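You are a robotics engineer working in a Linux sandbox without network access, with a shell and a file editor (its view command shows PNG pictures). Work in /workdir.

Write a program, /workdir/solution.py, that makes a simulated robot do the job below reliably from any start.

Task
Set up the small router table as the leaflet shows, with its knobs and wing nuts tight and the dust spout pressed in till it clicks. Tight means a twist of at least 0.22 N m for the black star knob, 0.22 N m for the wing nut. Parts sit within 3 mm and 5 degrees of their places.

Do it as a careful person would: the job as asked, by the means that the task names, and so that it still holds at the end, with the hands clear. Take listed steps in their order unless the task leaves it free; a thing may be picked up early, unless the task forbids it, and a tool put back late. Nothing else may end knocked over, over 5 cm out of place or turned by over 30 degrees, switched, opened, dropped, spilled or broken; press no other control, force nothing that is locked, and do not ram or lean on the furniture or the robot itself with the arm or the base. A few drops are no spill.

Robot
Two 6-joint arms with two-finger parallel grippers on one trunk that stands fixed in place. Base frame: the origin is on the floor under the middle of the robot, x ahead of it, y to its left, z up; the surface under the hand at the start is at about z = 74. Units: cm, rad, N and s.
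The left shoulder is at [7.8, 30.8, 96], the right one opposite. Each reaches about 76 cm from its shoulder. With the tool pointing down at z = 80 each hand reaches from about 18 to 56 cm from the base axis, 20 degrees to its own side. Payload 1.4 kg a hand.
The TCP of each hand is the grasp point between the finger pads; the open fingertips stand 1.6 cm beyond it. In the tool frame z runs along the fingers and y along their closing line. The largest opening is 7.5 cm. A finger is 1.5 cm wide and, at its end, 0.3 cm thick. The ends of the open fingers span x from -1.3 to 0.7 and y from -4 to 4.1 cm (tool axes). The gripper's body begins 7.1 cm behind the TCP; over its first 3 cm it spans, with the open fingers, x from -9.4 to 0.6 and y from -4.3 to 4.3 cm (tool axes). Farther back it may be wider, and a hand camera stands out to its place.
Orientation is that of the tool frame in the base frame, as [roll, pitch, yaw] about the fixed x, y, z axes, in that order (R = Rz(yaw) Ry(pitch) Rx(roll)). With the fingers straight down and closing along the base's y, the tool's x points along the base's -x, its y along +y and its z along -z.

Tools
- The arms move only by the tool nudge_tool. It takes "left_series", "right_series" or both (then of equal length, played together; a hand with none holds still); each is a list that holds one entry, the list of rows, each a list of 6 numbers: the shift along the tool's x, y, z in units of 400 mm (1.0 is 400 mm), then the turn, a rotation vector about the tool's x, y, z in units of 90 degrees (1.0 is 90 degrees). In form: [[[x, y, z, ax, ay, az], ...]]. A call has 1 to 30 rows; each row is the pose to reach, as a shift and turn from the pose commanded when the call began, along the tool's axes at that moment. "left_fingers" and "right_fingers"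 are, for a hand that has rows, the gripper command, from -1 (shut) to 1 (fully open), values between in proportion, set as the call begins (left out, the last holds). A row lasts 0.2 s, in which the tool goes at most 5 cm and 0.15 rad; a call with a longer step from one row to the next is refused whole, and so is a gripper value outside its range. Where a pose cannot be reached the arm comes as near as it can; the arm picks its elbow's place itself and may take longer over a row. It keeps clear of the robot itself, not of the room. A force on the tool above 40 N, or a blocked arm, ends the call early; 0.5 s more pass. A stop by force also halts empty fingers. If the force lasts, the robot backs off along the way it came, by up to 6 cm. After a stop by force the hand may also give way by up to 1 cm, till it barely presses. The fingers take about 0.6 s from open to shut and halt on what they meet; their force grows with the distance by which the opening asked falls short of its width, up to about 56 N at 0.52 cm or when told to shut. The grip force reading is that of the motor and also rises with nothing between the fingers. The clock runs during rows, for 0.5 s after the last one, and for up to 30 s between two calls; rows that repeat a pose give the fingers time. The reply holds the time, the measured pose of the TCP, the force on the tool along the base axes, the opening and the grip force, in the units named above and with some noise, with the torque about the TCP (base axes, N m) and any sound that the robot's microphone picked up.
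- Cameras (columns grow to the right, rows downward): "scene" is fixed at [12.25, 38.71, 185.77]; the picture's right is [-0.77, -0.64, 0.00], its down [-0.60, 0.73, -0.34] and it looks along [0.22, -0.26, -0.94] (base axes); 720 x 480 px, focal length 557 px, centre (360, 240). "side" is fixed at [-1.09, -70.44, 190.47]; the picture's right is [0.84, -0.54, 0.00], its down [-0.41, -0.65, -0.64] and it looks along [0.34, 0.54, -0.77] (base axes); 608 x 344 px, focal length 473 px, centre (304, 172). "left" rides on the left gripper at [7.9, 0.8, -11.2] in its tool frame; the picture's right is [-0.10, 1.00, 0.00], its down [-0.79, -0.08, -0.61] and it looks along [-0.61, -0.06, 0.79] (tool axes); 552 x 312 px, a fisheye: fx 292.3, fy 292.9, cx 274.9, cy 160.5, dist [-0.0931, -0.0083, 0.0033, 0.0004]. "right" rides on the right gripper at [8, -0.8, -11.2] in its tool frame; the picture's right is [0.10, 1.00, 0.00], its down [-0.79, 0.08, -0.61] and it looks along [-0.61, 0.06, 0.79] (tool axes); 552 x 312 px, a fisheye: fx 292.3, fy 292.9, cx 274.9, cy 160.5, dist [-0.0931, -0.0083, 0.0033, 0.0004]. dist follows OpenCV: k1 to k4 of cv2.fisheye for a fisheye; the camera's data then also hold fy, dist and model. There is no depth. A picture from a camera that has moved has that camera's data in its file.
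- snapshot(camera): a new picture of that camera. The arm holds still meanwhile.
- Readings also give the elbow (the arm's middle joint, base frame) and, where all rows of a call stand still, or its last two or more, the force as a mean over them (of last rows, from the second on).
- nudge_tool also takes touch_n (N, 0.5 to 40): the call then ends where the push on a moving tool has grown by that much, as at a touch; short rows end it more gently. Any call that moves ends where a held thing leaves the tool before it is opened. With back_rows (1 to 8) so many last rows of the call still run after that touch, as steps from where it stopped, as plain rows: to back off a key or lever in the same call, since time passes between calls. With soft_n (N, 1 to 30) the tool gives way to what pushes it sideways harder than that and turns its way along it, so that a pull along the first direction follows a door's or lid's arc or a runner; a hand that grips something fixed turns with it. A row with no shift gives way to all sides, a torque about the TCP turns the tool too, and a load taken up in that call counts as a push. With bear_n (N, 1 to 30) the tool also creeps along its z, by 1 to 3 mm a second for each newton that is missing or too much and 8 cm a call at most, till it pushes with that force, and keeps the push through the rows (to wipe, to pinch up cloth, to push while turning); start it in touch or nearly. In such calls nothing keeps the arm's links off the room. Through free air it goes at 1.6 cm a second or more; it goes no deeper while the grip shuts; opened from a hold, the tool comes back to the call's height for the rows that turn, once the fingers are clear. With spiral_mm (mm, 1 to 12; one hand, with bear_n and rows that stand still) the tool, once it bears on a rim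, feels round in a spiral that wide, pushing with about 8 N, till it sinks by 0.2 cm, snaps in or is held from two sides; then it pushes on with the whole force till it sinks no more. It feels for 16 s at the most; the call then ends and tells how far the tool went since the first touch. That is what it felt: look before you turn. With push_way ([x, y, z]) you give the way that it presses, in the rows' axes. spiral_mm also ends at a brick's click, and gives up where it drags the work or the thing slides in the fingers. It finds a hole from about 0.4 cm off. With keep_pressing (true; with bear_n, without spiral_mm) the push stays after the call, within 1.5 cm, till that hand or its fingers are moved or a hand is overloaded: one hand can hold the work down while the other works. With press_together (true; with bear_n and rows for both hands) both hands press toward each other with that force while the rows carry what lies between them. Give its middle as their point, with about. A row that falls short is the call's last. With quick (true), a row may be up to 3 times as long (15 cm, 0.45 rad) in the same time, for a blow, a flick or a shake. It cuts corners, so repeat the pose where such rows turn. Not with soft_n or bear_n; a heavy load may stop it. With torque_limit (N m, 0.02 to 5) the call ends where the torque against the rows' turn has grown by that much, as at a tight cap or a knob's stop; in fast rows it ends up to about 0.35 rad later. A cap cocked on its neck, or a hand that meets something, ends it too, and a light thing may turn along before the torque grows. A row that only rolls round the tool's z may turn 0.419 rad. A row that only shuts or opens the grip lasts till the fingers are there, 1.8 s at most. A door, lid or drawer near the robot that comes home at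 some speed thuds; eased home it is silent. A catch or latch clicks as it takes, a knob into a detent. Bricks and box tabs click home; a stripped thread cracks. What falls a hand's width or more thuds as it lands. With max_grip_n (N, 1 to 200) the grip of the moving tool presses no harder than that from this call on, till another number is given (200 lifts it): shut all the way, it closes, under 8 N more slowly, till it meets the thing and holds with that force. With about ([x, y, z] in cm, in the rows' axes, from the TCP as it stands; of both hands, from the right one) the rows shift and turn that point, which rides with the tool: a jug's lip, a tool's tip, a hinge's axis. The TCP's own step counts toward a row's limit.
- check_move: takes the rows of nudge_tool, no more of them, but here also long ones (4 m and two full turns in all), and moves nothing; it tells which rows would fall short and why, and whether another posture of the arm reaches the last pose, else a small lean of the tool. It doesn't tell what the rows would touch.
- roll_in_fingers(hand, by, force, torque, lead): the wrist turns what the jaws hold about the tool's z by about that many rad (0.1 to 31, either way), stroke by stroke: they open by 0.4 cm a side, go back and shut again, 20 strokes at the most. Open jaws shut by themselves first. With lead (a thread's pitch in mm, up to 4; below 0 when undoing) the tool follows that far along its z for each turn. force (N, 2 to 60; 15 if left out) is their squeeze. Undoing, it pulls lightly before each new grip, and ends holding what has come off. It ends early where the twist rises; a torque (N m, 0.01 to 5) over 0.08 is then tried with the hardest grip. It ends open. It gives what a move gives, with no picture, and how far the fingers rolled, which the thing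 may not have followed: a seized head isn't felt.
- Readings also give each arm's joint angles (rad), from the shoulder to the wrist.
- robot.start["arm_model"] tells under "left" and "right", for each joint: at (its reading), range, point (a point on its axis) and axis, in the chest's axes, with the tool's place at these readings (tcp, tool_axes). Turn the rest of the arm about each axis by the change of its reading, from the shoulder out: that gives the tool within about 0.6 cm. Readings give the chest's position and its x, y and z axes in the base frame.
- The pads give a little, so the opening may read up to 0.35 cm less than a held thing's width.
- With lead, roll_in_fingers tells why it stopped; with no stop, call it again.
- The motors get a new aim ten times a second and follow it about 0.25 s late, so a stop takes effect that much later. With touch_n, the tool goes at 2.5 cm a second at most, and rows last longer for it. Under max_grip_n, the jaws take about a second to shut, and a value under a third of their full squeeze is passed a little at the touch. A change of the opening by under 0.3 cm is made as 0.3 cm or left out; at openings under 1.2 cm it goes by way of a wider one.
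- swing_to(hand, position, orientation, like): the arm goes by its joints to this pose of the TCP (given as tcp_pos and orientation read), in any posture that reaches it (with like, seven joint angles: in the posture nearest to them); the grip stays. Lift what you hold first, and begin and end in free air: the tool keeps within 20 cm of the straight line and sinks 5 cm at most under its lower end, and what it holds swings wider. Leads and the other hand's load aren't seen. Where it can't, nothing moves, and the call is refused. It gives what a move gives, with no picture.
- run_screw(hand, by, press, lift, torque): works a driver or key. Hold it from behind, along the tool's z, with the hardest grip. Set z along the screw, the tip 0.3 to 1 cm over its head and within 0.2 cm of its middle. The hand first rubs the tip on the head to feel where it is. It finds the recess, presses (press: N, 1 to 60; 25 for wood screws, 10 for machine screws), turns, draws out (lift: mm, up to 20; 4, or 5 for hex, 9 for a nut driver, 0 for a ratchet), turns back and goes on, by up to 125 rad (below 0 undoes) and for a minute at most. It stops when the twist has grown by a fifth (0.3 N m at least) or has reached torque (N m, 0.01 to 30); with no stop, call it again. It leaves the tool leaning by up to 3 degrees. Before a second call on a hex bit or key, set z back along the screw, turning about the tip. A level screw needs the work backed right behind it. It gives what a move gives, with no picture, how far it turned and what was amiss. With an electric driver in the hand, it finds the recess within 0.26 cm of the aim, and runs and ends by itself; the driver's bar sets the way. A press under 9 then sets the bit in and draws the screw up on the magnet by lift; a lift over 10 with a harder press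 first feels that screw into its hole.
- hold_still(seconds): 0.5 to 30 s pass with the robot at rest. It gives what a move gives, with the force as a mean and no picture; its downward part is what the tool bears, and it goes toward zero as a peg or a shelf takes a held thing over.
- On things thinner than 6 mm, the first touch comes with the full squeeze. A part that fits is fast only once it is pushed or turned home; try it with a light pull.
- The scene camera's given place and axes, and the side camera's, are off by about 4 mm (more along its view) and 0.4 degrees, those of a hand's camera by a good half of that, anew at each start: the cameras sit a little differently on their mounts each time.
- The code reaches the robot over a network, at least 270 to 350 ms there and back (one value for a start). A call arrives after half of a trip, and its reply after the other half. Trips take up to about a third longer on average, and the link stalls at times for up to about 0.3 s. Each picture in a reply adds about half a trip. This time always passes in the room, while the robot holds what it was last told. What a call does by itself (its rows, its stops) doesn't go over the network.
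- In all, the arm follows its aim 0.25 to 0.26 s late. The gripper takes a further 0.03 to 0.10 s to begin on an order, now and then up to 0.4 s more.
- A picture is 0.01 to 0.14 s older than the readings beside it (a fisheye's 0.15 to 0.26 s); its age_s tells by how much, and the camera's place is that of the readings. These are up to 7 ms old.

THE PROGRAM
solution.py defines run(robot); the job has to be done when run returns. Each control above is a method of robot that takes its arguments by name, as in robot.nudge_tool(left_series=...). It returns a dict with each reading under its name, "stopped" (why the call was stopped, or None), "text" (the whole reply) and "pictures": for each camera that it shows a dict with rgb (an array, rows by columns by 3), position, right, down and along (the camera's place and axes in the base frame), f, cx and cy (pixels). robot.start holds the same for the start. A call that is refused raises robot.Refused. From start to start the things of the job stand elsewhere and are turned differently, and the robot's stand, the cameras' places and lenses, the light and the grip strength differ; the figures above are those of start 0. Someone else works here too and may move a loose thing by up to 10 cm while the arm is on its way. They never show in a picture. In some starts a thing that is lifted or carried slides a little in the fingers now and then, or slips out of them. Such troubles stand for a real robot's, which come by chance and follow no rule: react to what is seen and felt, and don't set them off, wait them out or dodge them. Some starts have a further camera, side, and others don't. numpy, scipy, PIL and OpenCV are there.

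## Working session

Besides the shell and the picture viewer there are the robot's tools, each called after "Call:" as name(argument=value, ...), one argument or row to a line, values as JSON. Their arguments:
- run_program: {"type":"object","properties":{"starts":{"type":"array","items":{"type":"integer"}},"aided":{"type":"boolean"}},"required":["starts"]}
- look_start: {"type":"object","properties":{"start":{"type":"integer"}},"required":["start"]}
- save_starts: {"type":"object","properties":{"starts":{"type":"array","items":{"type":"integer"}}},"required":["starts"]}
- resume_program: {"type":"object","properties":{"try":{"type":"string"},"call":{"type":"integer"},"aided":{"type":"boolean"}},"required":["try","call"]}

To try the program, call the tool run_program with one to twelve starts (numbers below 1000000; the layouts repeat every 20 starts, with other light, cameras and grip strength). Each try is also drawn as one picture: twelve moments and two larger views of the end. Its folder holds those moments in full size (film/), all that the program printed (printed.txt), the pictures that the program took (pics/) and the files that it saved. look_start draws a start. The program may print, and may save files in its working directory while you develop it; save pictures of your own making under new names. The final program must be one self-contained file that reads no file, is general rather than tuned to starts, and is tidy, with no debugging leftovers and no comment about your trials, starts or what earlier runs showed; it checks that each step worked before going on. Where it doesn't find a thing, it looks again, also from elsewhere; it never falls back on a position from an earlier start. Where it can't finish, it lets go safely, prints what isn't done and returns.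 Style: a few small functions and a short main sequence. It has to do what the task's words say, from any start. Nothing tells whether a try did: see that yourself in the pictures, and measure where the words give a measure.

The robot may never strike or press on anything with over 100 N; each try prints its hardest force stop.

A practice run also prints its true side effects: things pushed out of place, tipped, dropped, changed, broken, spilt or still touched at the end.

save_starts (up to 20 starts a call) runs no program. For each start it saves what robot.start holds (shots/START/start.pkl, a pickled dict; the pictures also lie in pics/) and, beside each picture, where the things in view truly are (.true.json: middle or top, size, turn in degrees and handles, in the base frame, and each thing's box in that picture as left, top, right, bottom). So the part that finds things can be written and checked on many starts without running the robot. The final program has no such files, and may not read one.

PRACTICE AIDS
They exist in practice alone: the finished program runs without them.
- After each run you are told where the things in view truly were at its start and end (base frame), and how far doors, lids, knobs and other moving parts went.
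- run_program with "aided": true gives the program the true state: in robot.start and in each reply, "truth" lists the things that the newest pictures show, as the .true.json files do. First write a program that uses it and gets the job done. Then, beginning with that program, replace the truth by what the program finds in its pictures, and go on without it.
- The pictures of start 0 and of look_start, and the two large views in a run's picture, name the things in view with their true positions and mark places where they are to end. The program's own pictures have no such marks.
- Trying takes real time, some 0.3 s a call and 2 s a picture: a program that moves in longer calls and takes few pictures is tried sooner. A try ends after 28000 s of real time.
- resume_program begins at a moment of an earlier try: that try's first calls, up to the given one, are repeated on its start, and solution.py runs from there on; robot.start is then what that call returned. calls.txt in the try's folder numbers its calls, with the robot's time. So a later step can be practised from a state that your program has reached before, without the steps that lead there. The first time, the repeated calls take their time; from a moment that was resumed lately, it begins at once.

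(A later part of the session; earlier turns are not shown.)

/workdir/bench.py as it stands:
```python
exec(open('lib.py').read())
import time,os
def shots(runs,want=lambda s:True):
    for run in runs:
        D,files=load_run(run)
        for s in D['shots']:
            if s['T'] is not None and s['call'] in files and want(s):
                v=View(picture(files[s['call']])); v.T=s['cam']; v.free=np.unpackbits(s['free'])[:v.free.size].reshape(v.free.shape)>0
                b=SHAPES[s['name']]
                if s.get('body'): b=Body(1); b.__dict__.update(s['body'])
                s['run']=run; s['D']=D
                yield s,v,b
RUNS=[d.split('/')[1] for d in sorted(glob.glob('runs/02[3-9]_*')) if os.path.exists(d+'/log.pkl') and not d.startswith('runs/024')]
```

```bash
cd /workdir && cat src/e_arm.py src/d_kin.py src/g_find.py; cat main.py; cat e6.py; cat build.py
```

```text
class Trouble(Exception):
    """Something that keeps a step from being done as planned."""


class Arm:
    """An arm and what is known of its errors: six joint offsets, the foot's shift and tilt, the camera's mount."""
    STIFFNESS = np.array([80, 80, 80, 10, 10, 10]) * 100  # N cm per rad

    def __init__(self, robot, name):
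        self.robot, self.name, start = robot, name, robot.start
        self.foot = shift(*np.add(start['chest position'], [*start['arm_model'][name]['point'][0][:2], 0]))
        self.error = np.r_[.005, .01, .005, np.zeros(7), -.012, np.zeros(7)]
        self.known = within(.012, .01, .015, .05, .035, .04, 1.5, .8, .35, .004, .007, .001, *[.25] * 3, *[.004] * 3)
        self.friction, self.held, self.spurned = FRICTION.copy(), None, []
        self.read(start)
        self.mount = inv(self.foot @ links(self.q)[3]) @ View(start['pictures'][name]).T
        self.aim, self.field = self.q, self.view(start, np.eye(4), 7.5)

    def read(self, reply):
        T = pose(reply[self.name + '_tcp_pos'], Rotation.from_euler('xyz', reply[self.name + '_orientation']))
        self.q, self.width, self.reply = joints(inv(self.foot) @ T), reply[self.name + '_width'], reply
        if self.held and 'snap' in str(reply.get('heard')):
            self.held.clicked = True

    def angles(self):
        return self.q - PLAY * np.tanh((self.aim - self.q) / .004)

    def base(self):
        return moved(self.foot, self.error[6:12])

    def hand(self):
        """Where the hand truly is."""
        return self.base() @ links(self.angles() + self.error[:6])[3]

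    def camera(self, error=None):
        error = self.error if error is None else error
        return moved(self.foot, error[6:12]) @ links(self.angles() + error[:6])[3] @ moved(self.mount, error[12:])

    def doubt(self, T):
        """How far off, as a covariance, the camera may see a thing at T."""
        steps = [between(T, self.camera() @ inv(self.camera(self.error + change)) @ T) for change in np.linalg.cholesky(inv(self.known)).T]
        return np.transpose(steps) @ steps

    def solve(self, T):
        return joints(inv(self.base()) @ T) - self.error[:6]

    def distance(self, points):
        return norm(points[..., :2] - self.base()[:2, 3], axis=-1)

    def bearing(self, point):
        return np.arctan2(*(point - self.foot[:3, 3])[1::-1])

    def dislike(self, q):
        """A cost for postures like those in which something went wrong."""
        return sum(2 * np.exp(-3 * ((q - other) ** 2).sum(-1)) for other in self.spurned)

    def view(self, reply, hand, width):
        """The picture from the hand's camera, with its true pose and with the gripper masked out."""
        view = View(reply['pictures'][self.name])
        view.T, view.free[-70:, 150:-130] = hand @ moved(self.mount, self.error[12:]), False
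        view.blank(gripper(width), hand, 3)
        return view

    def look(self):
        return self.view(self.robot.snapshot(camera=self.name), self.hand(), self.width)

    def learn(self, view, seen, trust, T, doubt):
        """Updates the errors from a thing that the view puts at seen, and that is at T within doubt."""
        weight = np.linalg.cholesky(inv(inv(trust) + inv(within(*np.hypot(doubt, [.08] * 3 + [.003] * 3))))).T
        prior, sight = np.linalg.cholesky(self.known).T, inv(view.T) @ seen
        fit = least_squares(lambda error: np.r_[prior @ (error - self.error), weight @ between(T, self.camera(error) @ sight)],
                            self.error, x_scale=np.diag(self.known) ** -.5)
        log('learn', self.name, round(fit.cost, 1), between(T, seen) * [10, 10, 10, 1e3, 1e3, 1e3])  #dev
        if fit.cost < 12:
            self.error, self.known = fit.x, fit.jac.T @ fit.jac
        view.T = self.camera()
        return view.T @ sight

    def settle(self):
        """Makes the measured pose the commanded one."""
        T, self.aim = self.foot @ links(self.q)[3], self.q
        with suppress(self.robot.Refused):
            self.read(self.robot.swing_to(hand=self.name, position=T[:3, 3].tolist(),
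                                          orientation=Rotation.from_matrix(T[:3, :3]).as_euler('xyz').tolist()))

    def send(self, aims, opening):
        """Commands these joint angles, a row each."""
        aims = np.vstack([self.aim, np.clip(aims, LOW, HIGH)])
        hands = links(aims)[3]
        counts = [int(max(norm(d[:3]) / 4.4, norm(d[3:]) / .13, abs(change).max() / .13)) + 1
                  for d, change in zip(map(between, hands, hands[1:]), np.diff(aims, axis=0))]
        aims = np.vstack([np.linspace(a, b, n + 1)[1:] for a, b, n in zip(aims, aims[1:], counts)])
        fingers = {} if opening is None else {self.name + '_fingers': min(opening / 3.75 - 1, 1)}
        for part in np.array_split(aims, (len(aims) + 29) // 30):
            rows = [(between(np.eye(4), T) / np.repeat([40, pi / 2], 3)).tolist() for T in inv(links(self.aim)[3]) @ links(part)[3]]
            try:
                self.read(self.robot.nudge_tool(**{self.name + '_series': [rows]}, **fingers))
            except self.robot.Refused as refusal:
                raise Trouble(str(refusal))
            self.aim, reply = part[-1], self.reply
            record(self)  #dev
            if reply['stopped'] or any('out of reach' in key for key in reply):
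                log('STOP', {k: v for k, v in reply.items() if k != 'text' and isinstance(v, str)}, rd(self))  #dev
                self.settle()
                raise Trouble(f'the {self.name} arm was stopped')

    def jacobian(self, q):
        hands = links(q + np.vstack([np.zeros(6), 1e-5 * np.eye(6)]))[3]
        return np.array([between(hands[0], T) for T in hands[1:]]).T / 1e-5

    def follow(self, path, push=0 * Z, opening=None):
        """Takes the joints along a path, leading them by their friction and by their give under a load.
        Gives the way that each joint went last."""
        last, way, aims = self.angles(), np.zeros(6), []
        force = push + Z * (self.held.kind.weight if self.held else 0)
        for q in path:
            moving = abs(q - last) > .001
            way, last = np.where(moving, np.sign(q - last), way), np.where(moving, q, last)
            out = links(q)[2][:2, 3] @ [np.cos(q[0]), np.sin(q[0])] - 24
            up, down = self.friction + np.outer([.0005, .0008], np.eye(6)[1]) * out
            aims.append(q + (up - down) / 2 + way * (up + down) / 2 + force @ self.jacobian(q)[:3] / self.STIFFNESS)
        self.send(aims + aims[-1:], opening)
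        log('   follow', self.name, len(path), 'miss', between(self.base() @ links(path[-1] + self.error[:6])[3], self.hand()) * [10, 10, 10, 1e3, 1e3, 1e3])  #dev
        return way

    def straight(self, T, speed):
        """The joints' path that takes the hand straight to T, at about so many cm a row."""
        start = self.hand()
        step = between(start, T)
        shares = eased(max(norm(step[:3]), 30 * norm(step[3:]), 25 * abs(self.solve(T) - self.angles()).max()) / speed)
        return self.solve(np.array([moved(start, step * share) for share in shares]))

    def line(self, T, speed=3):
        """Moves the hand through free air, and learns the joints' friction from how far they fall short."""
        path, start = self.straight(T, speed), self.angles()
        way = self.follow(path) * (abs(path[-1] - start) > .005)
        self.friction += .3 * ((path[-1] - self.angles()) * way).clip(-.01, .01) * [way > 0, way < 0]
        self.friction = self.friction.clip(.5 * FRICTION, 1.5 * FRICTION)

    def arrive(self, T, tolerance):
        """Sees to it that the hand is at T."""
        for _ in range(3):
            if norm(between(T, self.hand())[:3]) < tolerance:
                return
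            self.line(T, 2)
        raise Trouble(f'the {self.name} hand does not get where it should')

    def press(self, T, push=0 * Z, speed=.5):
        """Moves the hand where it meets something, adding a push."""
        self.follow(self.straight(T, speed), push)

    def relax(self):
        self.follow([self.angles()])

    def holds(self):
        """Tells whether what the fingers grip stands a light pull."""
        start = self.hand()
        self.press(shift(z=.8) @ start)
        log('pull', self.hand()[2, 3] - start[2, 3], rd(self))  #dev
        if self.hand()[2, 3] - start[2, 3] > .4:
            return False
        self.press(start)
        return True

    def grip(self, opening):
        try:
            self.send([self.aim] * 2, opening)
        except Trouble:  # the arm sprang back as the fingers let go
            self.send([self.aim] * 2, opening)


def eased(rows):
    t = np.linspace(0, 1, int(1.5 * rows) + 3)[1:]
    return t * t * (3 - 2 * t)


# ---------------------------------------------------------------- the arms

UPPER, FORE, KINK, WRIST = 26.4, 25.22, .2404, 7.39
TOOL = shift(4.4, 0, 16.63)
LOW, HIGH = np.array([-2.5, -1.5, .25, -1.53, -1.53, -2.05]), np.array([2.5, 2.05, 3.05, 1.53, 1.53, 2.05])
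PLAY = np.array([1.5, 1.5, .7, 2, 2.2, 1.2]) / 1000
FINGER = [(1.6, -.55, .3), (0, -1.9, .55), (-2.9, -5.6, 1.5), (-4.3, -9.4, 2.3), (-7.1, -9.4, 2.3)]  # z, back edge, thickness
TIPS = np.array([[-.5, 0, 1.5], [.6, 0, 1.5]])  # the corners of the fingers' ends
FRICTION = np.array([[7.5, 18, 15, 22, 20, 15], [7.5, 23, 22, 23, 19, 15]]) / 1000  # how far the joints trail, each way


def links(q):
    """The frames of the shoulder, the elbow, the wrist and the hand, from the arm's foot."""
    q = np.moveaxis(q, -1, 0)
    shoulder = turn(Z, q[0]) @ shift(2, 0, 0) @ turn(Y, q[1])
    elbow = shoulder @ shift(z=UPPER) @ turn(Y, q[2] - KINK)
    wrist = elbow @ shift(z=FORE) @ turn(Y, q[3] + KINK)
    return shoulder, elbow, wrist, wrist @ shift(z=WRIST) @ turn(X, q[4]) @ turn(Z, q[5]) @ TOOL


def joints(T):
    """The joint angles that put the hand at T; beyond its reach the elbow's angle falls below KINK."""
    x, y, z = np.moveaxis((T @ inv(TOOL))[..., :3, 3], -1, 0)
    R = np.moveaxis(turn(Z, -np.arctan2(y, x)) @ T, (-2, -1), (0, 1))
    pitch = np.arctan2(R[0, 2], R[2, 2]) % (2 * pi)
    r, z = np.hypot(x, y) - 2 - WRIST * np.sin(pitch), z - WRIST * np.cos(pitch)
    cos = (r * r + z * z - UPPER ** 2 - FORE ** 2) / (2 * UPPER * FORE)
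    bend = np.arccos(cos.clip(-1, 1))
    shoulder = np.arctan2(r, z) - np.arctan2(FORE * np.sin(bend), UPPER + FORE * np.cos(bend))
    elbow = bend + KINK - (cos - 1).clip(0)
    return np.stack([np.arctan2(y, x), shoulder, elbow, pitch - shoulder - elbow,
                     -np.arcsin(R[1, 2].clip(-1, 1)), np.arctan2(R[1, 0], R[1, 1])], -1)


def gripper(width):
    """The fingers at this opening and the gripper's body, in the hand's frame."""
    body = Body(1).solid([(x, y, z) for x in (-9.4, .9) for y in (-4.3, 4.3) for z in (-7.1, -10)])
    for side in (-1, 1):
        for pair in zip(FINGER, FINGER[1:]):
            body.solid([(x, side * (width / 2 + y), z) for z, back, thick in pair for x in (back - .1, .75) for y in (0, thick)])
    return body


def gripper_balls(width):
    """Balls (x, y, z, radius) that fill the fingers, the gripper's body, its camera and the wrist. They are the more
    generous the farther they are from the fingertips."""
    rows = [(1.35, -.6, .15), (.6, -1.4, .22), (-.5, -2.6, .35), (-1.8, -4.3, .6), (-3.2, -6.6, .95), (-5.3, -9.7, 1.3)]
    fingers = [(x, side * (width / 2 + r), z, r) for z, back, r in rows for x in np.linspace(back + r, .7 - r, 4) for side in (-1, 1)]
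    body = [(x, y, -9, 2.3) for x in (-7.8, -4.4, -1) for y in (-2.6, 0, 2.6)]
    return np.array(fingers + body + [(-4.4, 0, -13, 4.2), (-4.4, 0, -19, 4.2), (3.5, 0, -14, 2), *((8.5, y, -11.4, 2.1) for y in (-1.6, 1.6))])


# ---------------------------------------------------------------- finding things

LYING, ASTRAY = within(.5, .5, .15, .02, .02, .07), within(.6, .6, .4, .1, .1, .12)  # how well a part's pose is known


def tints(view):
    """Each pixel's colour against the bench's, and where the bench shows."""
    logs = np.log(view.rgb + 8) @ np.array([[1, 0, 0], [-1, -1, 1], [0, 1, 0]], 'f4')
    green = view.free & (logs[..., 0] < -.08) & (logs[..., 1] < -.05)
    logs -= np.median(logs[green], 0) if green.any() else 0
    logs[logs[..., 2] < -1.35] = BLACK[:3]
    return logs, green


def plane(low, high, z, cell):
    return np.dstack(np.meshgrid(*(np.arange(a, b, cell) for a, b in zip(low, high)), z))


def bench_outline(view):
    points = plane((10, -70), (90, 110), BENCH, .5)
    green = sample(tints(view)[1].astype('u1'), view.pixel(points), cv2.INTER_NEAREST)
    return cv2.convexHull(points[cv2.morphologyEx(green, cv2.MORPH_OPEN, np.ones((9, 9))) > 0][:, :2].astype('f4'))[:, 0]


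def outline_match(window, eye, body, T, cell):
    """How well the body's outline, as seen from eye, fits a window on the plane through its middle. Gives score and pose."""
    middle, mask = body.middle(T), np.zeros((52, 52), 'u1')
    for patch in body.patches:
        rays = at(T, patch) - eye
        points = eye + rays * (middle[2] - eye[2]) / rays[:, 2:] - middle
        cv2.fillConvexPoly(mask, cv2.convexHull(((points[:, :2] / cell + 26) * 8).clip(-9e3, 9e3).astype('i4')), 1, cv2.LINE_8, 3)
    rim = cv2.dilate(mask, np.ones((7, 7))) - mask
    (fill, seen), (spill, around) = ([cv2.matchTemplate(layer, m.astype('f4'), cv2.TM_CCORR) / (m.sum() + 1) for layer in window]
                                     for m in (mask, rim))
    scores = fill / np.maximum(seen, .75) * (1 - spill / np.maximum(around, .75) - .5 * (.75 - around).clip(0))
    _, score, _, corner = cv2.minMaxLoc(scores)
    return score, shift(*(np.array(corner) - len(scores) // 2) * cell) @ T


def rough_fits(view, body, window, ray, poses, cell):
    """The best of these poses for the blot at the end of a ray, and the best the other way round: scores, shares and poses."""
    eye, middles = view.T[:3, 3], body.middle(poses)
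    poses = shift(*(eye + ray * (middles[:, 2:] - eye[2]) / ray[2] - middles).T) @ poses
    matches = [outline_match(window, eye, body, T, cell) for T in poses]
    best, reaches = np.argsort([-score for score, _ in matches])[:4], np.geomspace(max(3, 1.3 * cell * view.f[0] / norm(ray)), 1, 5)
    for half in {0, len(poses) // 2}:
        fits = [(score, *refine(view, body, T, LYING, reaches=reaches)[1::-1])
                for score, T in (matches[k] for k in (best + half) % len(poses)) if score > .25]
        yield from sorted(fits, key=merit)[-1:]


def merit(fit):
    return fit[0] * (.3 + .7 * fit[1])


def candidates(view, name, area, ground, hints):
    """Things of this kind that the view may show in an area: found by colour and outline, fitted by their edges."""
    body, kind, found = SHAPES[name], KINDS[name], []
    like = view.free / (1 + (((tints(view)[0] - kind.colour[:3]) / kind.colour[3:]) ** 2).sum(-1) ** 3)
    if ground == TOP and name == 'washer':  # white on white shows only by its edges
        like = view.free * (view.distances.min(0) < 2)
    hints = [hint.T[None] for hint in hints if hint.name == name]
    rests, cell = hints + [body.resting(kind.lying(rest, pi / 18), ground) for rest in kind.rests], body.size() / 36
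    points = plane(area.min(0) - 39 * cell - 2, area.max(0) + 39 * cell + 2, body.middle(rests[len(hints)][0])[2], cell)
    layers = [sample(layer.astype('f4'), pixels) for pixels in [view.pixel(points)] for layer in (like, view.free)]
    soft = cv2.GaussianBlur(layers[0] * (inside(area, points) > -1.5), (0, 0), 7)
    for row, column in np.argwhere((soft == cv2.dilate(soft, np.ones((15, 15)))) & (soft > .1)):
        window = [layer[row - 38:row + 38, column - 38:column + 38] for layer in layers]
        window[0] = np.maximum(window[0], binary_fill_holes(window[0] > .5) * window[1])
        fits = [(score * (1 if rest < len(hints) + kind.usual else .8), share, T) for rest, poses in enumerate(rests)
                for score, share, T in rough_fits(view, body, window, points[row, column] - view.T[:3, 3], poses, cell)]
        for n, (score, _, T) in enumerate(sorted(fits, key=merit)[:-5:-1] if view.k else ()):  # it may lean on something
            if not n or score > .45 and max(fits, key=merit)[1] < .55:
                fits.append((score, *locate(view, body, T, LYING, ASTRAY)[1::-1]))
        found += [Thing(name, fit[2], merit(fit)) for fit in sorted(fits, key=merit)[-1:]]
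        if fits: found[-1].dev = max(fits, key=merit)[:2]  #dev
    return found


def covers(view, thing, other):
    eye = view.T[:3, 3]
    return thing.body.hides(at(inv(thing.T), eye), at(inv(thing.T), [eye + 2 * (other.middle() - eye)]), 0)[0]


def find(view, names, area, ground=BENCH, hints=()):
    """The things of these names (one name for each) that the view shows. Hints are things as they lay before."""
    found, names = [], list(names)
    for thing in sorted((c for name in set(names) for c in candidates(view, name, area, ground, hints)), key=lambda c: -c.score):
        rivals = [other for other in found if other.name != 'rack' or thing.score < .4]
        if thing.score > .25 and thing.name in names and not any(covers(view, thing, o) or covers(view, o, thing) for o in rivals):
            names.remove(thing.name)
            found.append(thing)
    return found
def work(robot):
    if BLOB is None: return final_run(robot)
    shop,extra=resume(robot)
    try:
        while shop.steps:
            freeze(shop, len(STEPS) - len(shop.steps))
            persist(shop, fit)
            shop.steps.pop(0)
    except Trouble as trouble: log('GAVE UP',trouble)
    for arm in shop.arms: park(shop,arm)
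HARD={2:'washer washer/knob',5:'spout nut/washer',6:'spout featherboard nut/riser',8:'featherboard washer/nut',10:'featherboard spout/washer',11:'spout washer/block',12:'nut/washer',13:'nut/spout',14:'guard spout nut/knob',16:'nut/guard',17:'block featherboard/nut',19:'washer guard/featherboard',
 1:'spout/washer',4:'spout/nut',9:'spout/block',3:'featherboard/washer',15:'/guard',18:'/knob',0:'/spout',7:'/nut'}
CENTRES={0:(46.2,12.2),1:(40.1,22.8),2:(35.3,16.8),3:(48.6,16.2),4:(51.5,16.6),5:(46.9,14.6),6:(50.3,14.7),7:(49.9,24.1),8:(46.4,17.2),9:(45.7,23.7),10:(49.6,27.5),11:(44.8,32.2),12:(42.3,28.5),13:(55,26.7),14:(48.9,28.2),15:(44.7,17.5),16:(45.5,22.3),17:(54.5,14.5),18:(39,23.4),19:(49.7,26)}
DEV.limit=1000; DEV.real=1500
def work(robot):
    c=DEV.truth['table'][0]['centre'][:2]; st=min(CENTRES,key=lambda k:norm(np.subtract(CENTRES[k],c)))
    shop=Shop(robot); persist(shop,get_ready); hard,drop=HARD[st].split('/')
    cost=lambda p:(min(grasp_costs(a,p,p.T[None],shop.others(p),grasps(p))[0].min() for a in shop.arms),shop.nearest(p.middle()).distance(p.middle()))
    for name in hard.split():
        def fetch(shop):
            freeze(shop,name)
            part=examine(shop,max(shop.named(name) or [seek(shop,name)],key=cost))
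            if not part: raise Trouble('lost')
            carry(shop,part,None)
        persist(shop,fetch); log('DONE',name)
    def let_fall(shop):
        freeze(shop,'drop'); part=seek(shop,drop); arm,G,width,_,_=first_leg(shop,part,None); pick(shop,arm,part,G,width)
        p=shop.table.T[:3,3]+unit((arm.foot[:3,3]-shop.table.T[:3,3])*[1,1,0])*4
        Ts=part.body.resting(shift(*p)@part.kind.lying(part.kind.rests[0],.2),TOP+4) if len(part.kind.spins)<6 else part.body.resting(shift(*p)@turn(Z,np.arange(30)*.21)@shift(*-part.origin[:3,3])@part.origin,TOP+4)
        H=Ts@inv(part.T); travel(shop,arm,H[(strain(arm.solve(H))+1-H[:,2,2]**2).argmin()]); arm.held=None; arm.grip(7.5); log('DROPPED',drop)
    persist(shop,let_fall); freeze(shop,'top')
    part=search_top(shop,drop); log('FOUND',part and part.middle())
    if part: carry(shop,part,None); log('DONE top',drop)
    for arm in shop.arms: park(shop,arm)
    robot.snapshot(camera='scene')
"""build.py main.py [run_dir call]  -> dev solution.py"""
import sys,glob,pickle,base64,zlib,json
src=''.join(open(f).read() for f in sorted(glob.glob('src/*.py')))
out=src.replace('def run(robot)','def final_run(robot)')+'\n'+open('dev_head.py').read()
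blob=None;call=0
if len(sys.argv)>2:
    call=int(sys.argv[3]); blob=base64.b64encode(zlib.compress(pickle.load(open(f'runs/{sys.argv[2]}/log.pkl','rb'))['states'][call]))
out+=f'\nBLOB={blob!r}\nBLOB=BLOB and zlib.decompress(base64.b64decode(BLOB)); DEV.calls={call}\n'
out+=open(sys.argv[1]).read()
open('solution.py','w').write(out); compile(out,'solution.py','exec')
```

```bash
cd /workdir && cat lg.sh; ls runs | grep ^030; r=$(ls runs | grep ^030 | grep "_8\b\|start8$\|_8$" | head -1); echo $r; ./lg.sh $r 0 100 170 "follow\|learn\|route\|table" | grep -v "noted\|calib" | tail -50
```

```text
#!/bin/bash
# lg.sh run from to [width] [exclude]
awk -F'[][ ]' -v a=$2 -v b=$3 '$2>=a && $2<=b' runs/$1/log.txt | grep -v "${5:-EXTRA\|route\|learn}" | cut -c1-${4:-190}
030_start10
030_start11
030_start12
030_start13
030_start14
030_start16
030_start17
030_start19
030_start2
030_start5
030_start6
030_start8
030_start8
[34 145] examine featherboard [76.75 51.93 74.6 ]
[39 169] STATE featherboard
[39 169] examine featherboard [76.57 48.13 74.69]
[42 181] plan featherboard NONE [74.64 50.24 74.06] take [inf inf] goal 0.8726367147845304 51
[42 181] drag featherboard left [-6.65  4.44  0.  ] cost 1.3 roll lean side [ 0.9   0.96 -0.5 ] [0.34 1.36 0.81 0.06 0.45 1.2 ]
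[45 194] part featherboard share 0.53 moved [ 11.32 -11.86  14.91   5.1   -5.09  -1.94] truth [-2.82  6.02  9.58] tilt 6.2/0 yaw 72.1/-101.0
[47 201] pressed [-3.11 -0.26 -3.72 -8.28 12.69  3.51] F [-3.6, -0.4, 4.2] M [0.01, 0.04, -0.05] w 0.0 lag [ -8.  60. -19.  25. -25. -19.]
[49 209] examine featherboard [68.77 53.54 75.02]
[51 215] dragged [-6.65  4.44  0.  ] [ 0.39 -0.81 -0.48]
[51 215] plan featherboard NONE [75.81 48.29 74.54] take [inf inf] goal 1.4222817428166183 51
[51 215] drag featherboard left [-5.54 -2.3   0.  ] cost 5.7 roll lean side [ 0.6   0.96 -0.5 ] [0.34 1.49 0.48 0.27 0.47 0.92]
[53 222] part featherboard share 0.97 moved [ 0.03  2.09 -1.05 -0.03  0.22 -0.75] truth [ 1.2   0.95 -1.62] tilt 0.4/0 yaw -101.8/-101.0
[55 230] pressed [  6.03   2.64   0.77  19.56 -41.05  -2.99] F [2.7, 1.0, 6.0] M [-0.01, 0.0, 0.05] w 0.0 lag [-1. 52. 13. 90.  9.  2.]
[58 242] examine featherboard [70.31 46.19 74.5 ]
[60 248] dragged [-5.54 -2.3   0.  ] [ 0.58 -0.24  0.02]
[60 248] plan featherboard NONE [76.44 48.25 74.52] take [inf inf] goal 2.073607110691418 51
[60 248] drag featherboard left [-5.88 -1.17  0.  ] cost 5.3 roll lean side [ 0.9   1.02 -0.5 ] [0.34 1.4  0.74 0.03 0.49 1.19]
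[62 255] part featherboard share 0.93 moved [-0.66  1.2  -0.96 -0.37  0.06 -1.06] truth [ 1.73 -1.3  -1.75] tilt 0.5/0 yaw -103.3/-102.0
[64 261] pressed [-1.98  1.95  1.72 -2.44  7.11  4.18] F [-6.9, -2.9, 5.9] M [0.01, -0.01, 0.07] w 0.0 lag [  3.  69. -15.  69.  12.   6.]
[67 272] examine featherboard [70.51 47.19 74.47]
[69 278] dragged [-5.88 -1.17  0.  ] [-1.4  -0.4   0.03]
[69 278] plan featherboard NONE [74.99 47.97 74.5 ] take [inf inf] goal 2.395716670277557 51
[69 278] drag featherboard left [-3.92 -0.78  0.  ] cost 4.3 roll lean side [ 1.2   0.96 -0.75] [0.39 1.43 0.65 0.29 0.69 1.77]
[71 283] part featherboard share 0.92 moved [-1.45  0.48 -0.28  0.02 -0.1  -0.2 ] truth [ 1.46 -0.85 -1.28] tilt 0.5/0 yaw -101.8/-102.0
[73 289] pressed [-0.26  2.42  1.94  0.21 -0.13  3.98] F [-7.6, -2.7, 6.0] M [-0.02, 0.03, -0.03] w 0.0 lag [ -3.  61.  -4.  19. -35.  -8.]
[75 296] examine featherboard [70.94 47.23 74.5 ]
[77 302] dragged [-3.92 -0.78  0.  ] [-2.67 -0.79  0.1 ]
[77 302] plan featherboard NONE [72.19 47.22 74.6 ] take [inf inf] goal 2.3895837798555997 51
[77 302] drag featherboard left [-1.84 -1.84  0.  ] cost 0.8 roll lean side [-1.5   0.72 -0.25] [ 0.38  1.29  0.86  0.28  0.25 -1.25]
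[80 314] part featherboard share 0.88 moved [-0.95  1.08 -0.2   0.04 -0.03  0.02] truth [ 0.94 -0.68 -0.22] tilt 0.4/0 yaw -99.1/-99.0
[82 319] pressed [-1.47  1.14  0.56 -0.7   4.3   1.45] F [-5.6, -2.8, 6.0] M [-0.05, 0.03, -0.04] w 0.0 lag [ -2.  63. -15.  11. -39.  -7.]
[84 325] examine featherboard [70.26 45.49 74.58]
[87 336] dragged [-1.84 -1.84  0.  ] [-1.22 -1.2   0.  ]
[87 336] plan featherboard NONE [70.87 46.13 74.59] take [inf inf] goal 2.38836941835651 51
[87 336] drag featherboard left [-0.92  0.92  0.  ] cost 0.9 roll lean side [-1.5   0.78 -0.25] [ 0.42  1.3   0.88  0.2   0.3  -1.23]
[90 347] part featherboard share 0.95 moved [-1.46  1.15 -0.17  0.16 -0.12  0.06] truth [ 0.26 -0.56 -0.31] tilt 0.3/0 yaw -98.8/-99.0
[92 352] pressed [-1.3   0.87  0.63 -2.89  6.61  1.54] F [-3.8, -2.6, 5.2] M [0.03, 0.0, 0.06] w 0.0 lag [  4.  62. -11.  54.   2.  23.]
[94 356] examine featherboard [69.81 47.16 74.57]
[97 367] dragged [-0.92  0.92  0.  ] [-0.35  0.18  0.01]
[97 367] plan featherboard NONE [70.37 46.42 74.58] take [inf inf] goal 2.38485389718162 51
[97 367] drag featherboard left [-0.  -1.3  0. ] cost 1.2 roll lean side [-1.2   0.72 -0.25] [ 0.35  1.31  0.77  0.34  0.23 -0.98]
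[100 379] part featherboard share 0.88 moved [-0.94  1.09  0.2   0.14 -0.28  0.31] truth [ 0.77 -0.74  0.04] tilt 0.4/0 yaw -98.9/-99.0
```

```bash
cd /workdir && ./lg.sh 030_start16 0 80 150 "follow\|learn\|route\|table\|EXTRA" | grep "nut\|TROUBLE\|STATE" | head -40
```

```text
[6 16]    noted nut [32.17 -3.85 74.62] 0.78 [0.8  0.96] [ 6.51 -1.51 -0.82] tilt 90.0/90 yaw -82.1/-86.0
[6 16]    noted nut [ 72.32 -13.37  74.62] 0.56 [0.7  0.72] [ 9.29 -3.54 -0.76] tilt 90.0/90 yaw 140.2/136.0
[7 16]    noted nut [ 39.43 -31.27  75.07] 0.61 [0.61 1.  ] [  79.3  -275.7     3.82] tilt 0.1/90 yaw -0.3/-86.0
[33 138] STATE nut
[33 138] examine nut [ 72.32 -13.37  74.62]
[36 150] TROUBLE lost
[41 167]    noted nut [32.17 -3.85 74.62] 0.79 [0.81 0.96] [ 6.54 -1.53 -0.82] tilt 90.0/90 yaw -82.2/-86.0
[41 167]    noted nut [ 72.32 -13.36  74.62] 0.58 [0.71 0.73] [ 9.31 -3.46 -0.77] tilt 90.0/90 yaw 139.9/136.0
[42 167] STATE nut
[42 167] examine nut [ 72.32 -13.36  74.62]
[45 228]    noted nut [ 72.16 -13.09  74.61] 0.54 [0.71 0.66] [ 7.73 -0.82 -0.86] tilt 90.1/90 yaw 139.2/136.0
[45 228] plan nut NONE [ 72.16 -13.09  74.61] take [inf inf] goal 0.16636927491719308 449
[45 228] drag nut right [-7.39 -3.06  0.  ] cost 0.8 roll lean side [-1.2   0.78  0.  ] [ 0.32  1.31  0.83  0.25  0.04 -1.15]
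[47 246] part nut share 0.53 moved [ 1.67 -1.86  0.38  0.3   2.11  0.83] truth [ 9.27 -2.57 -0.7 ] tilt 91.2/90 yaw 140.0/136.0
[52 264] examine nut [ 64.93 -16.33  74.63]
[54 269] TROUBLE the nut is lost from sight
[59 286]    noted nut [32.17 -3.85 74.62] 0.79 [0.81 0.96] [ 6.52 -1.52 -0.82] tilt 90.0/90 yaw -82.1/-86.0
[60 286]    noted nut [ 72.11 -12.92  75.08] 0.46 [0.6  0.66] [ 3.1  -2.25  4.91] tilt 0.1/114 yaw 40.6/139.0
[60 286] STATE nut
[60 286] examine nut [ 72.11 -12.92  75.08]
[63 346] TROUBLE lost
[68 364]    noted nut [32.17 -3.85 74.62] 0.78 [0.81 0.95] [ 6.53 -1.55 -0.81] tilt 90.0/90 yaw -82.3/-86.0
[69 364]    noted nut [ 72.11 -12.93  75.08] 0.46 [0.62 0.65] [ 3.12 -2.26  4.91] tilt 0.1/114 yaw 40.7/139.0
[69 364] STATE nut
[69 364] examine nut [ 72.11 -12.93  75.08]
[72 426] TROUBLE lost
[77 443]    noted nut [32.17 -3.85 74.62] 0.79 [0.82 0.95] [ 6.52 -1.52 -0.82] tilt 90.0/90 yaw -82.1/-86.0
[78 443]    noted nut [ 72.11 -12.92  75.08] 0.46 [0.61 0.66] [ 3.12 -2.23  4.91] tilt 0.1/114 yaw 40.6/139.0
[78 443] STATE nut
[78 443] examine nut [ 72.11 -12.92  75.08]
```

```bash
cd /workdir && ./lg.sh 030_start11 30 60 170 "follow\|learn\|route\|table\|EXTRA" | grep "spout\|TROUBLE\|STATE\|pressed\|dragged" | head -24; echo; ./lg.sh 030_start6 86 104 170 "follow\|learn\|table\|EXTRA\|noted" | head -30
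```

```text
[35 152] STATE spout
[35 152] examine spout [73.05 64.02 75.92]
[39 179]    noted spout [73.38 64.7  75.93] 0.56 [0.81 0.56] [ 9.8  -3.01  0.32] tilt 93.9/94 yaw 126.6/-51.0
[39 179] plan spout NONE [73.38 64.7  75.93] take [inf inf] goal 3.8925126777492176 129
[39 179] drag spout left [-3.92  0.78  0.  ] cost 3.5 roll lean side [ 1.2  1.2 -0.5] [ 0.59  1.54  0.58 -0.17  0.58  1.4 ]
[42 197] part spout share 0.05 moved [ 0.84  0.33  0.38 -0.01 -0.01  0.14] truth [-33.31  53.36   0.71] tilt 93.9/94 yaw 126.7/22.0
[42 197] TROUBLE the spout is not where it was
[47 211]    noted spout [77.41 58.37 75.93] 0.65 [0.81 0.71] [  6.08 -10.26   0.29] tilt 94.4/94 yaw 111.4/22.0
[48 211] STATE spout
[48 211] examine spout [77.41 58.37 75.93]
[51 273]    noted spout [77.56 58.63 75.94] 0.59 [0.75 0.69] [ 7.61 -7.69  0.45] tilt 94.1/94 yaw 111.1/22.0
[51 273] plan spout NONE [77.56 58.63 75.94] take [inf inf] goal 4.302570945323692 119
[51 273] TROUBLE the spout is out of reach
[56 306]    noted spout [77.4  58.37 75.93] 0.63 [0.79 0.72] [  6.05 -10.29   0.29] tilt 94.4/94 yaw 111.6/22.0
[57 306] STATE spout
[57 306] examine spout [77.4  58.37 75.93]
[59 366]    noted spout [76.92 59.13 75.92] 0.26 [0.56 0.23] [ 1.18 -2.69  0.19] tilt 94.7/94 yaw -150.3/22.0
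[59 366] plan spout NONE [76.92 59.13 75.92] take [inf inf] goal 4.3043776478908375 120
[59 366] TROUBLE the spout is out of reach

[88 316] dragged [-7.39 -3.06  0.  ] [-6.06 -2.42  0.1 ]
[88 316] plan featherboard NONE [60.04 55.96 74.72] take [inf inf] goal inf 54
[88 316] drag featherboard left [-7.39  3.06  0.  ] cost 0.2 roll lean side [0.6  0.36 0.  ] [ 0.44  1.18  0.83  0.7  -0.02  0.59]
[88 316] route left [55.8  56.52 82.35] len 56.0 gap [4. 4.] 4.0
[90 326] part featherboard share 0.84 moved [ 0.35 -2.25  0.14  0.2  -0.2  -0.1 ] truth [ 6.7  -0.69  1.36] tilt 1.2/0 yaw 131.9/132.0
[92 331] pressed [-3.53 -0.97 -1.9  -5.2  15.09  0.96] F [1.1, 0.2, 9.7] M [-0.03, 0.12, 0.09] w 0.0 lag [ -1.  50.  29. -16.  27.  11.]
[94 339] examine featherboard [52.67 58.78 74.71]
[94 339] route left [51.05 59.22 81.78] len 42.0 gap [1.34 3.51] 2.3
[96 344] dragged [-7.39  3.06  0.  ] [-6.37  2.42 -0.1 ]
[96 344] plan featherboard [53.69 58.13] 47 cost 14.1 left first 12.2 to [46. 61.] 0.5 lean 1.0 nan
[96 344] route left [52.98 59.36 79.96] len 99.0 gap [3.64 0.07] -0.1
[96 344] TROUBLE there is no free way for the left arm
[98 350] route left [ 10.65  56.94 101.98] len 72.0 gap [3.59 4.  ] 3.5
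[102 358] STATE featherboard
[102 358] examine featherboard [53.4  57.87 74.6 ]
[102 358] route left [53.56 56.48 81.72] len 73.0 gap [4.   3.26] 3.3
```

```bash
cd /workdir && cat t28.py; cat sv.py | head -40; S=1.3 N=2 python3 sv.py 030_start16 36 63 && cp view/sv.png view/a.png; S=1.3 N=2 python3 sv.py 030_start11 51 59; python3 -c "
from PIL import Image
a=Image.open('view/a.png');b=Image.open('view/sv.png');c=Image.new('RGB',(max(a.width,b.width),a.height+b.height));c.paste(a,(0,0));c.paste(b,(0,a.height));c.save('view/a.png');print(c.size)"
```

```text
"""debug candidates: t28.py run call name"""
exec(open('bench.py').read())
run,call,name=sys.argv[1],int(sys.argv[2]),sys.argv[3]
D,files=load_run(run); s=[s for s in D['shots'] if s['call']==call and s['tag']=='note'][0]
S=pickle.loads(D['states'][max([k for k in D['states'] if k<=call] or [min(D['states'])])]); bench=S['rest']['bench']
v=View(picture(files[call])); v.T=s['cam']; v.free=np.unpackbits(s['free'])[:v.free.size].reshape(v.free.shape)>0
for t in S['things']:
    if t['name'] in('table','leaflet'):
        b=SHAPES[t['name']]
        if 'body' in t: b=Body(1); b.__dict__.update(t['body'])
        v.blank(b,t['T'])
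kind=KINDS[name]; ti=tints(v)[0]
like=v.free/(1+(((ti-kind.colour[:3])/kind.colour[3:])**2).sum(-1)**3)
ims=[overlay(v,[],1.2),cv2.resize(np.dstack([like*255]*3).astype('u1'),None,fx=1.2,fy=1.2)]
for t in s['truth'].get(name,[]):
    T=true_pose(name,t); print('truth',t['centre'],t['yaw'],t['tilt'])
    c=np.array(t['centre']); area=cv2.intersectConvexConvex(bench,ring(8+SHAPES[name].size()/4,*c[:2]).astype('f4'))[1][:,0]
    m=np.zeros(v.free.shape,'u1')
    for p in SHAPES[name].patches: cv2.fillConvexPoly(m,cv2.convexHull(v.pixel(at(T,p)).astype('i4')),1)
    if (m&v.free).any(): print('colour',np.percentile(ti[(m>0)&v.free],[15,50,85],axis=0).T,kind.colour)
    for n in sys.argv[3:]:
        C=candidates(v,n,area)
        for k in C: print(n,k.middle(),round(k.score,2),np.array(k.dev),'tilt',np.degrees(np.arccos(k.T[2,2].clip(-1,1))).round(),'yaw',np.degrees(np.arctan2(k.T[1,0],k.T[0,0])).round())
        ims.append(overlay(v,[(k.body,k.T) for k in C],1.2))
grid(ims,2,'view/sv.png')
exec(open('lib.py').read())
run=sys.argv[1]; D,files=load_run(run); ims=[]; import os
for call in map(int,sys.argv[2:]):
    S=[s for s in D['shots'] if s['call']==call]
    v=View(picture(files[call])); items=[]
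    for s in S:
        v.T=s['cam']; v.free=np.unpackbits(s['free'])[:v.free.size].reshape(v.free.shape)>0
        b=SHAPES[s['name']]
        if s.get('body'): b=Body(1); b.__dict__.update(s['body'])
        if s['T'] is not None: items.append((b,s['T'],inv(s['cam'])@s['T']))
    items=[(b,v.T@rel) for b,T,rel in items]
    im=overlay(v,items if not os.environ.get('RAW') else [],float(os.environ.get('S',1.5)),gamma=float(os.environ.get('G',.8))); cv2.putText(im,str(call),(5,20),0,.7,(0,255,255),2); ims.append(im)
grid(ims,int(os.environ.get('N',2)),'view/sv.png')
(1436, 812)
```

View /workdir/view/a.png

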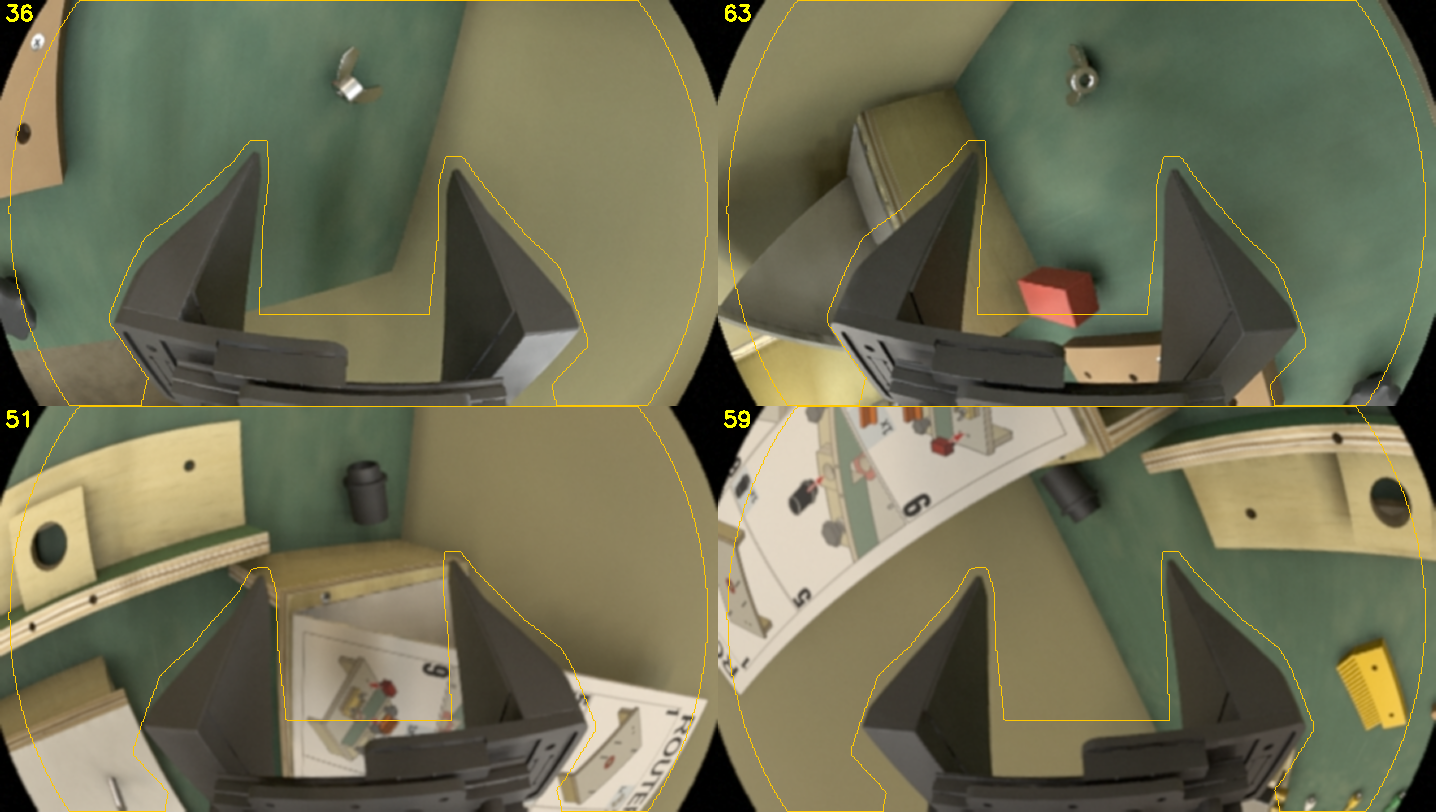

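```bash
cd /workdir && python3 t28.py 030_start16 36 nut; cp view/sv.png view/a.png; python3 t28.py 030_start16 63 nut;  python3 -c "
from PIL import Image
a=Image.open('view/a.png');b=Image.open('view/sv.png');h=374;c=Image.new('RGB',(a.width,2*h));c.paste(a.crop((0,0,a.width,h)),(0,0));c.paste(b.crop((0,0,a.width,h)),(0,h));c.save('view/a.png');print(c.size)"; cat t27.py
```

```text
truth [31.5, -3.7, 74.7] -86.0 90
truth [31.5, -3.7, 74.7] -86.0 90
(1436, 748)
"""detector on the 'note' pictures of runs: t27.py hand|scene run.."""
exec(open('bench.py').read())
mode=sys.argv[1]; tot=Counter()
for run in sys.argv[2:]:
    D,files=load_run(run)
    if not D['states']: continue
    for s in D['shots']:
        if s['tag']!='note' or s['call'] not in files: continue
        hand=files[s['call']].endswith(('left.png','right.png'))
        if hand!=(mode=='hand'): continue
        S=pickle.loads(D['states'][max([k for k in D['states'] if k<=s['call']] or [min(D['states'])])]); bench=S['rest']['bench']
        v=View(picture(files[s['call']])); v.T=s['cam']; v.free=np.unpackbits(s['free'])[:v.free.size].reshape(v.free.shape)>0
        for t in S['things']:
            if t['name'] in('table','leaflet'):
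                b=SHAPES[t['name']]
                if 'body' in t: b=Body(1); b.__dict__.update(t['body'])
                v.blank(b,t['T'])
        tb=[t for t in S['things'] if t['name']=='table'][0]['T']; tr=s['truth']; t0=time.time()
        if hand:
            ray=unit(v.T[:3,:3]@[0,-.1,1]); c=v.T[:3,3]+ray*(BENCH-v.T[2,3])/ray[2]
            area=cv2.intersectConvexConvex(bench,ring(12,*c[:2]).astype('f4'))[1]
        else: area=cv2.intersectConvexConvex(bench,oblong(0,100,*(tb[1,3]+[-70,58])).astype('f4'))[1]
        if area is None: continue
        F=find(v,['rack']+[n for n,_ in STEPS],area[:,0]); out=f"{run} {s['call']}: "
        for f in F:
            if f.name=='rack': continue
            c=at(f.T,[0,0,HEIGHT[f.name]/2]); ts=tr.get(f.name,[]); t=min(ts,key=lambda t:norm(c-t['centre']),default=None)
            if t is None or norm(c-t['centre'])>3: out+=f"FALSE-{f.name[:4]} {f.score:.2f} "; tot['false']+=1; continue
            ang=min(norm(between(true_pose(f.name,t)@sp,f.T)[3:]) for sp in f.kind.spins); tilt=abs(np.degrees(np.arccos(f.T[2,2].clip(-1,1)))-t['tilt'])
            bad=tilt>6 or (ang>.06 and f.name not in('washer','spout','nut','knob')); tot['bad' if bad else 'ok']+=1
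            out+=f"{f.name[:4]} {f.dev[0]:.2f}/{f.dev[1]:.2f}"+(f' ANG{np.degrees(ang):.0f}T{tilt:.0f}' if bad else '')+' '
        for n,ts in tr.items():
            for t in ts:
                p=np.array(t['centre'])
                if n in HEIGHT and p[2]<78 and v.shows(p+np.c_[ring(2.5),np.zeros(20)]).all() and inside(area[:,0],p)>2 and not any(f.name==n and norm(at(f.T,[0,0,HEIGHT[n]/2])-p)<3 for f in F): out+=f" MISS-{n}"; tot['miss']+=1
        print(out,f'{time.time()-t0:.0f}s',flush=True)
print(tot)Traceback (most recent call last):
  File "/workdir/t28.py", line 22, in <module>
    C=candidates(v,n,area)
TypeError: candidates() missing 2 required positional arguments: 'ground' and 'hints'
Traceback (most recent call last):
  File "/workdir/t28.py", line 22, in <module>
    C=candidates(v,n,area)
TypeError: candidates() missing 2 required positional arguments: 'ground' and 'hints'
```

View /workdir/view/a.png

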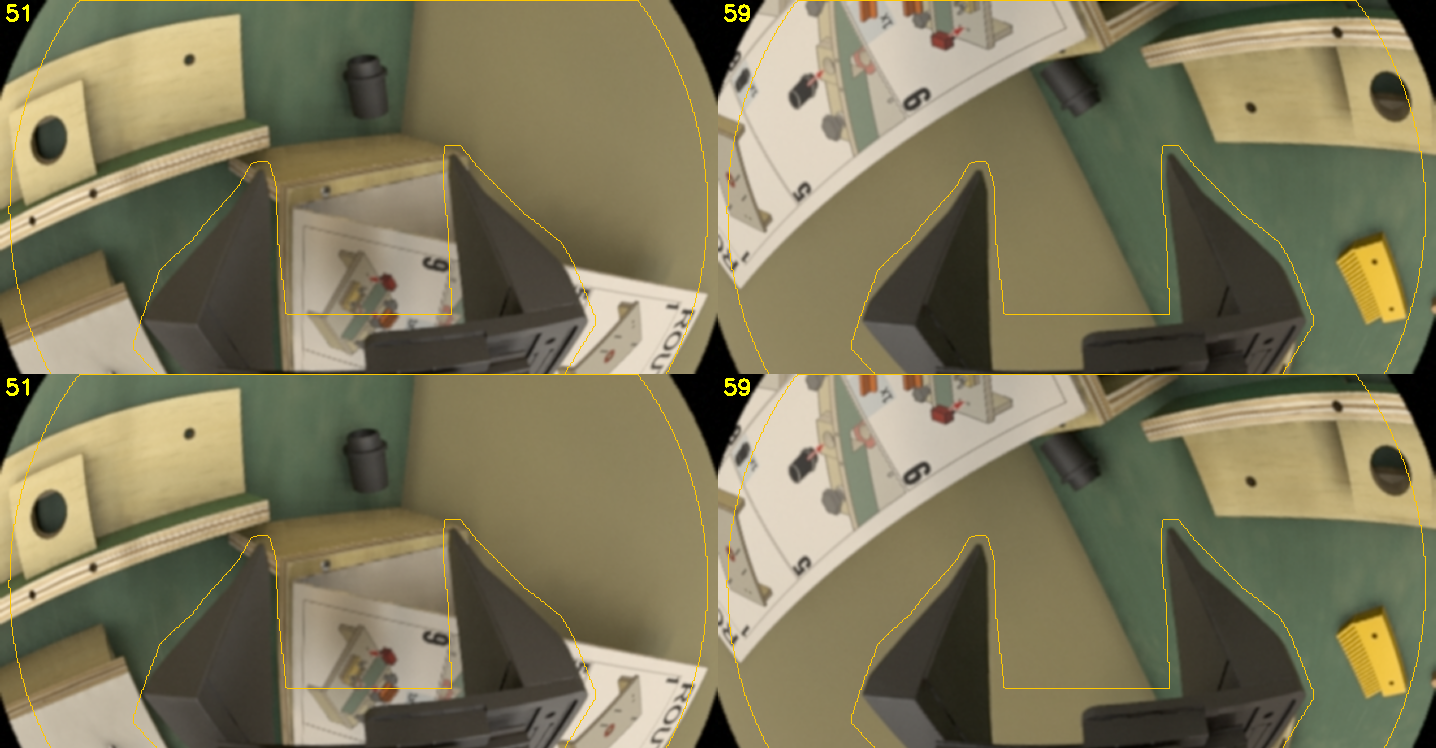

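```bash
cd /workdir && sed -i 's/C=candidates(v,n,area)/C=candidates(v,n,area,BENCH,())/' t28.py && for c in 36 63; do python3 t28.py 030_start16 $c nut 2>&1 | tail -5; cp view/sv.png view/a$c.png; done;  python3 -c "
from PIL import Image
c=Image.new('RGB',(1200,300))
for i,(n,x,y) in enumerate(((36,325,70),(63,335,70))):
    a=Image.open(f'view/a{n}.png'); w=a.width//2
    c.paste(a.crop((x-50,y-50,x+50,y+50)).resize((300,300),Image.BICUBIC),(600*i,0)); c.paste(a.crop((w+x-50,y-50,w+x+50,y+50)).resize((300,300),Image.BICUBIC),(600*i+300,0))
c.save('view/a.png')"
```

```text
colour [[-0.02  0.06  0.26]
 [-0.01  0.01  0.15]
 [-0.3  -0.14  0.59]] [0.23 0.13 0.1  0.13 0.2  1.4 ]
nut [ 80.08 -13.52  74.5 ] 0.1 [0.26 0.1 ] tilt 114.0 yaw 120.0
nut [ 72.11 -13.27  74.62] 0.43 [0.59 0.61] tilt 90.0 yaw 132.0
truth [71.8, -12.7, 74.6] 139.0 114
colour [[ 0.05  0.18  0.24]
 [-0.07 -0.02  0.02]
 [-0.36 -0.19  0.04]] [0.23 0.13 0.1  0.13 0.2  1.4 ]
nut [ 72.48 -12.57  74.52] 0.4 [0.6  0.53] tilt 117.0 yaw 140.0
```

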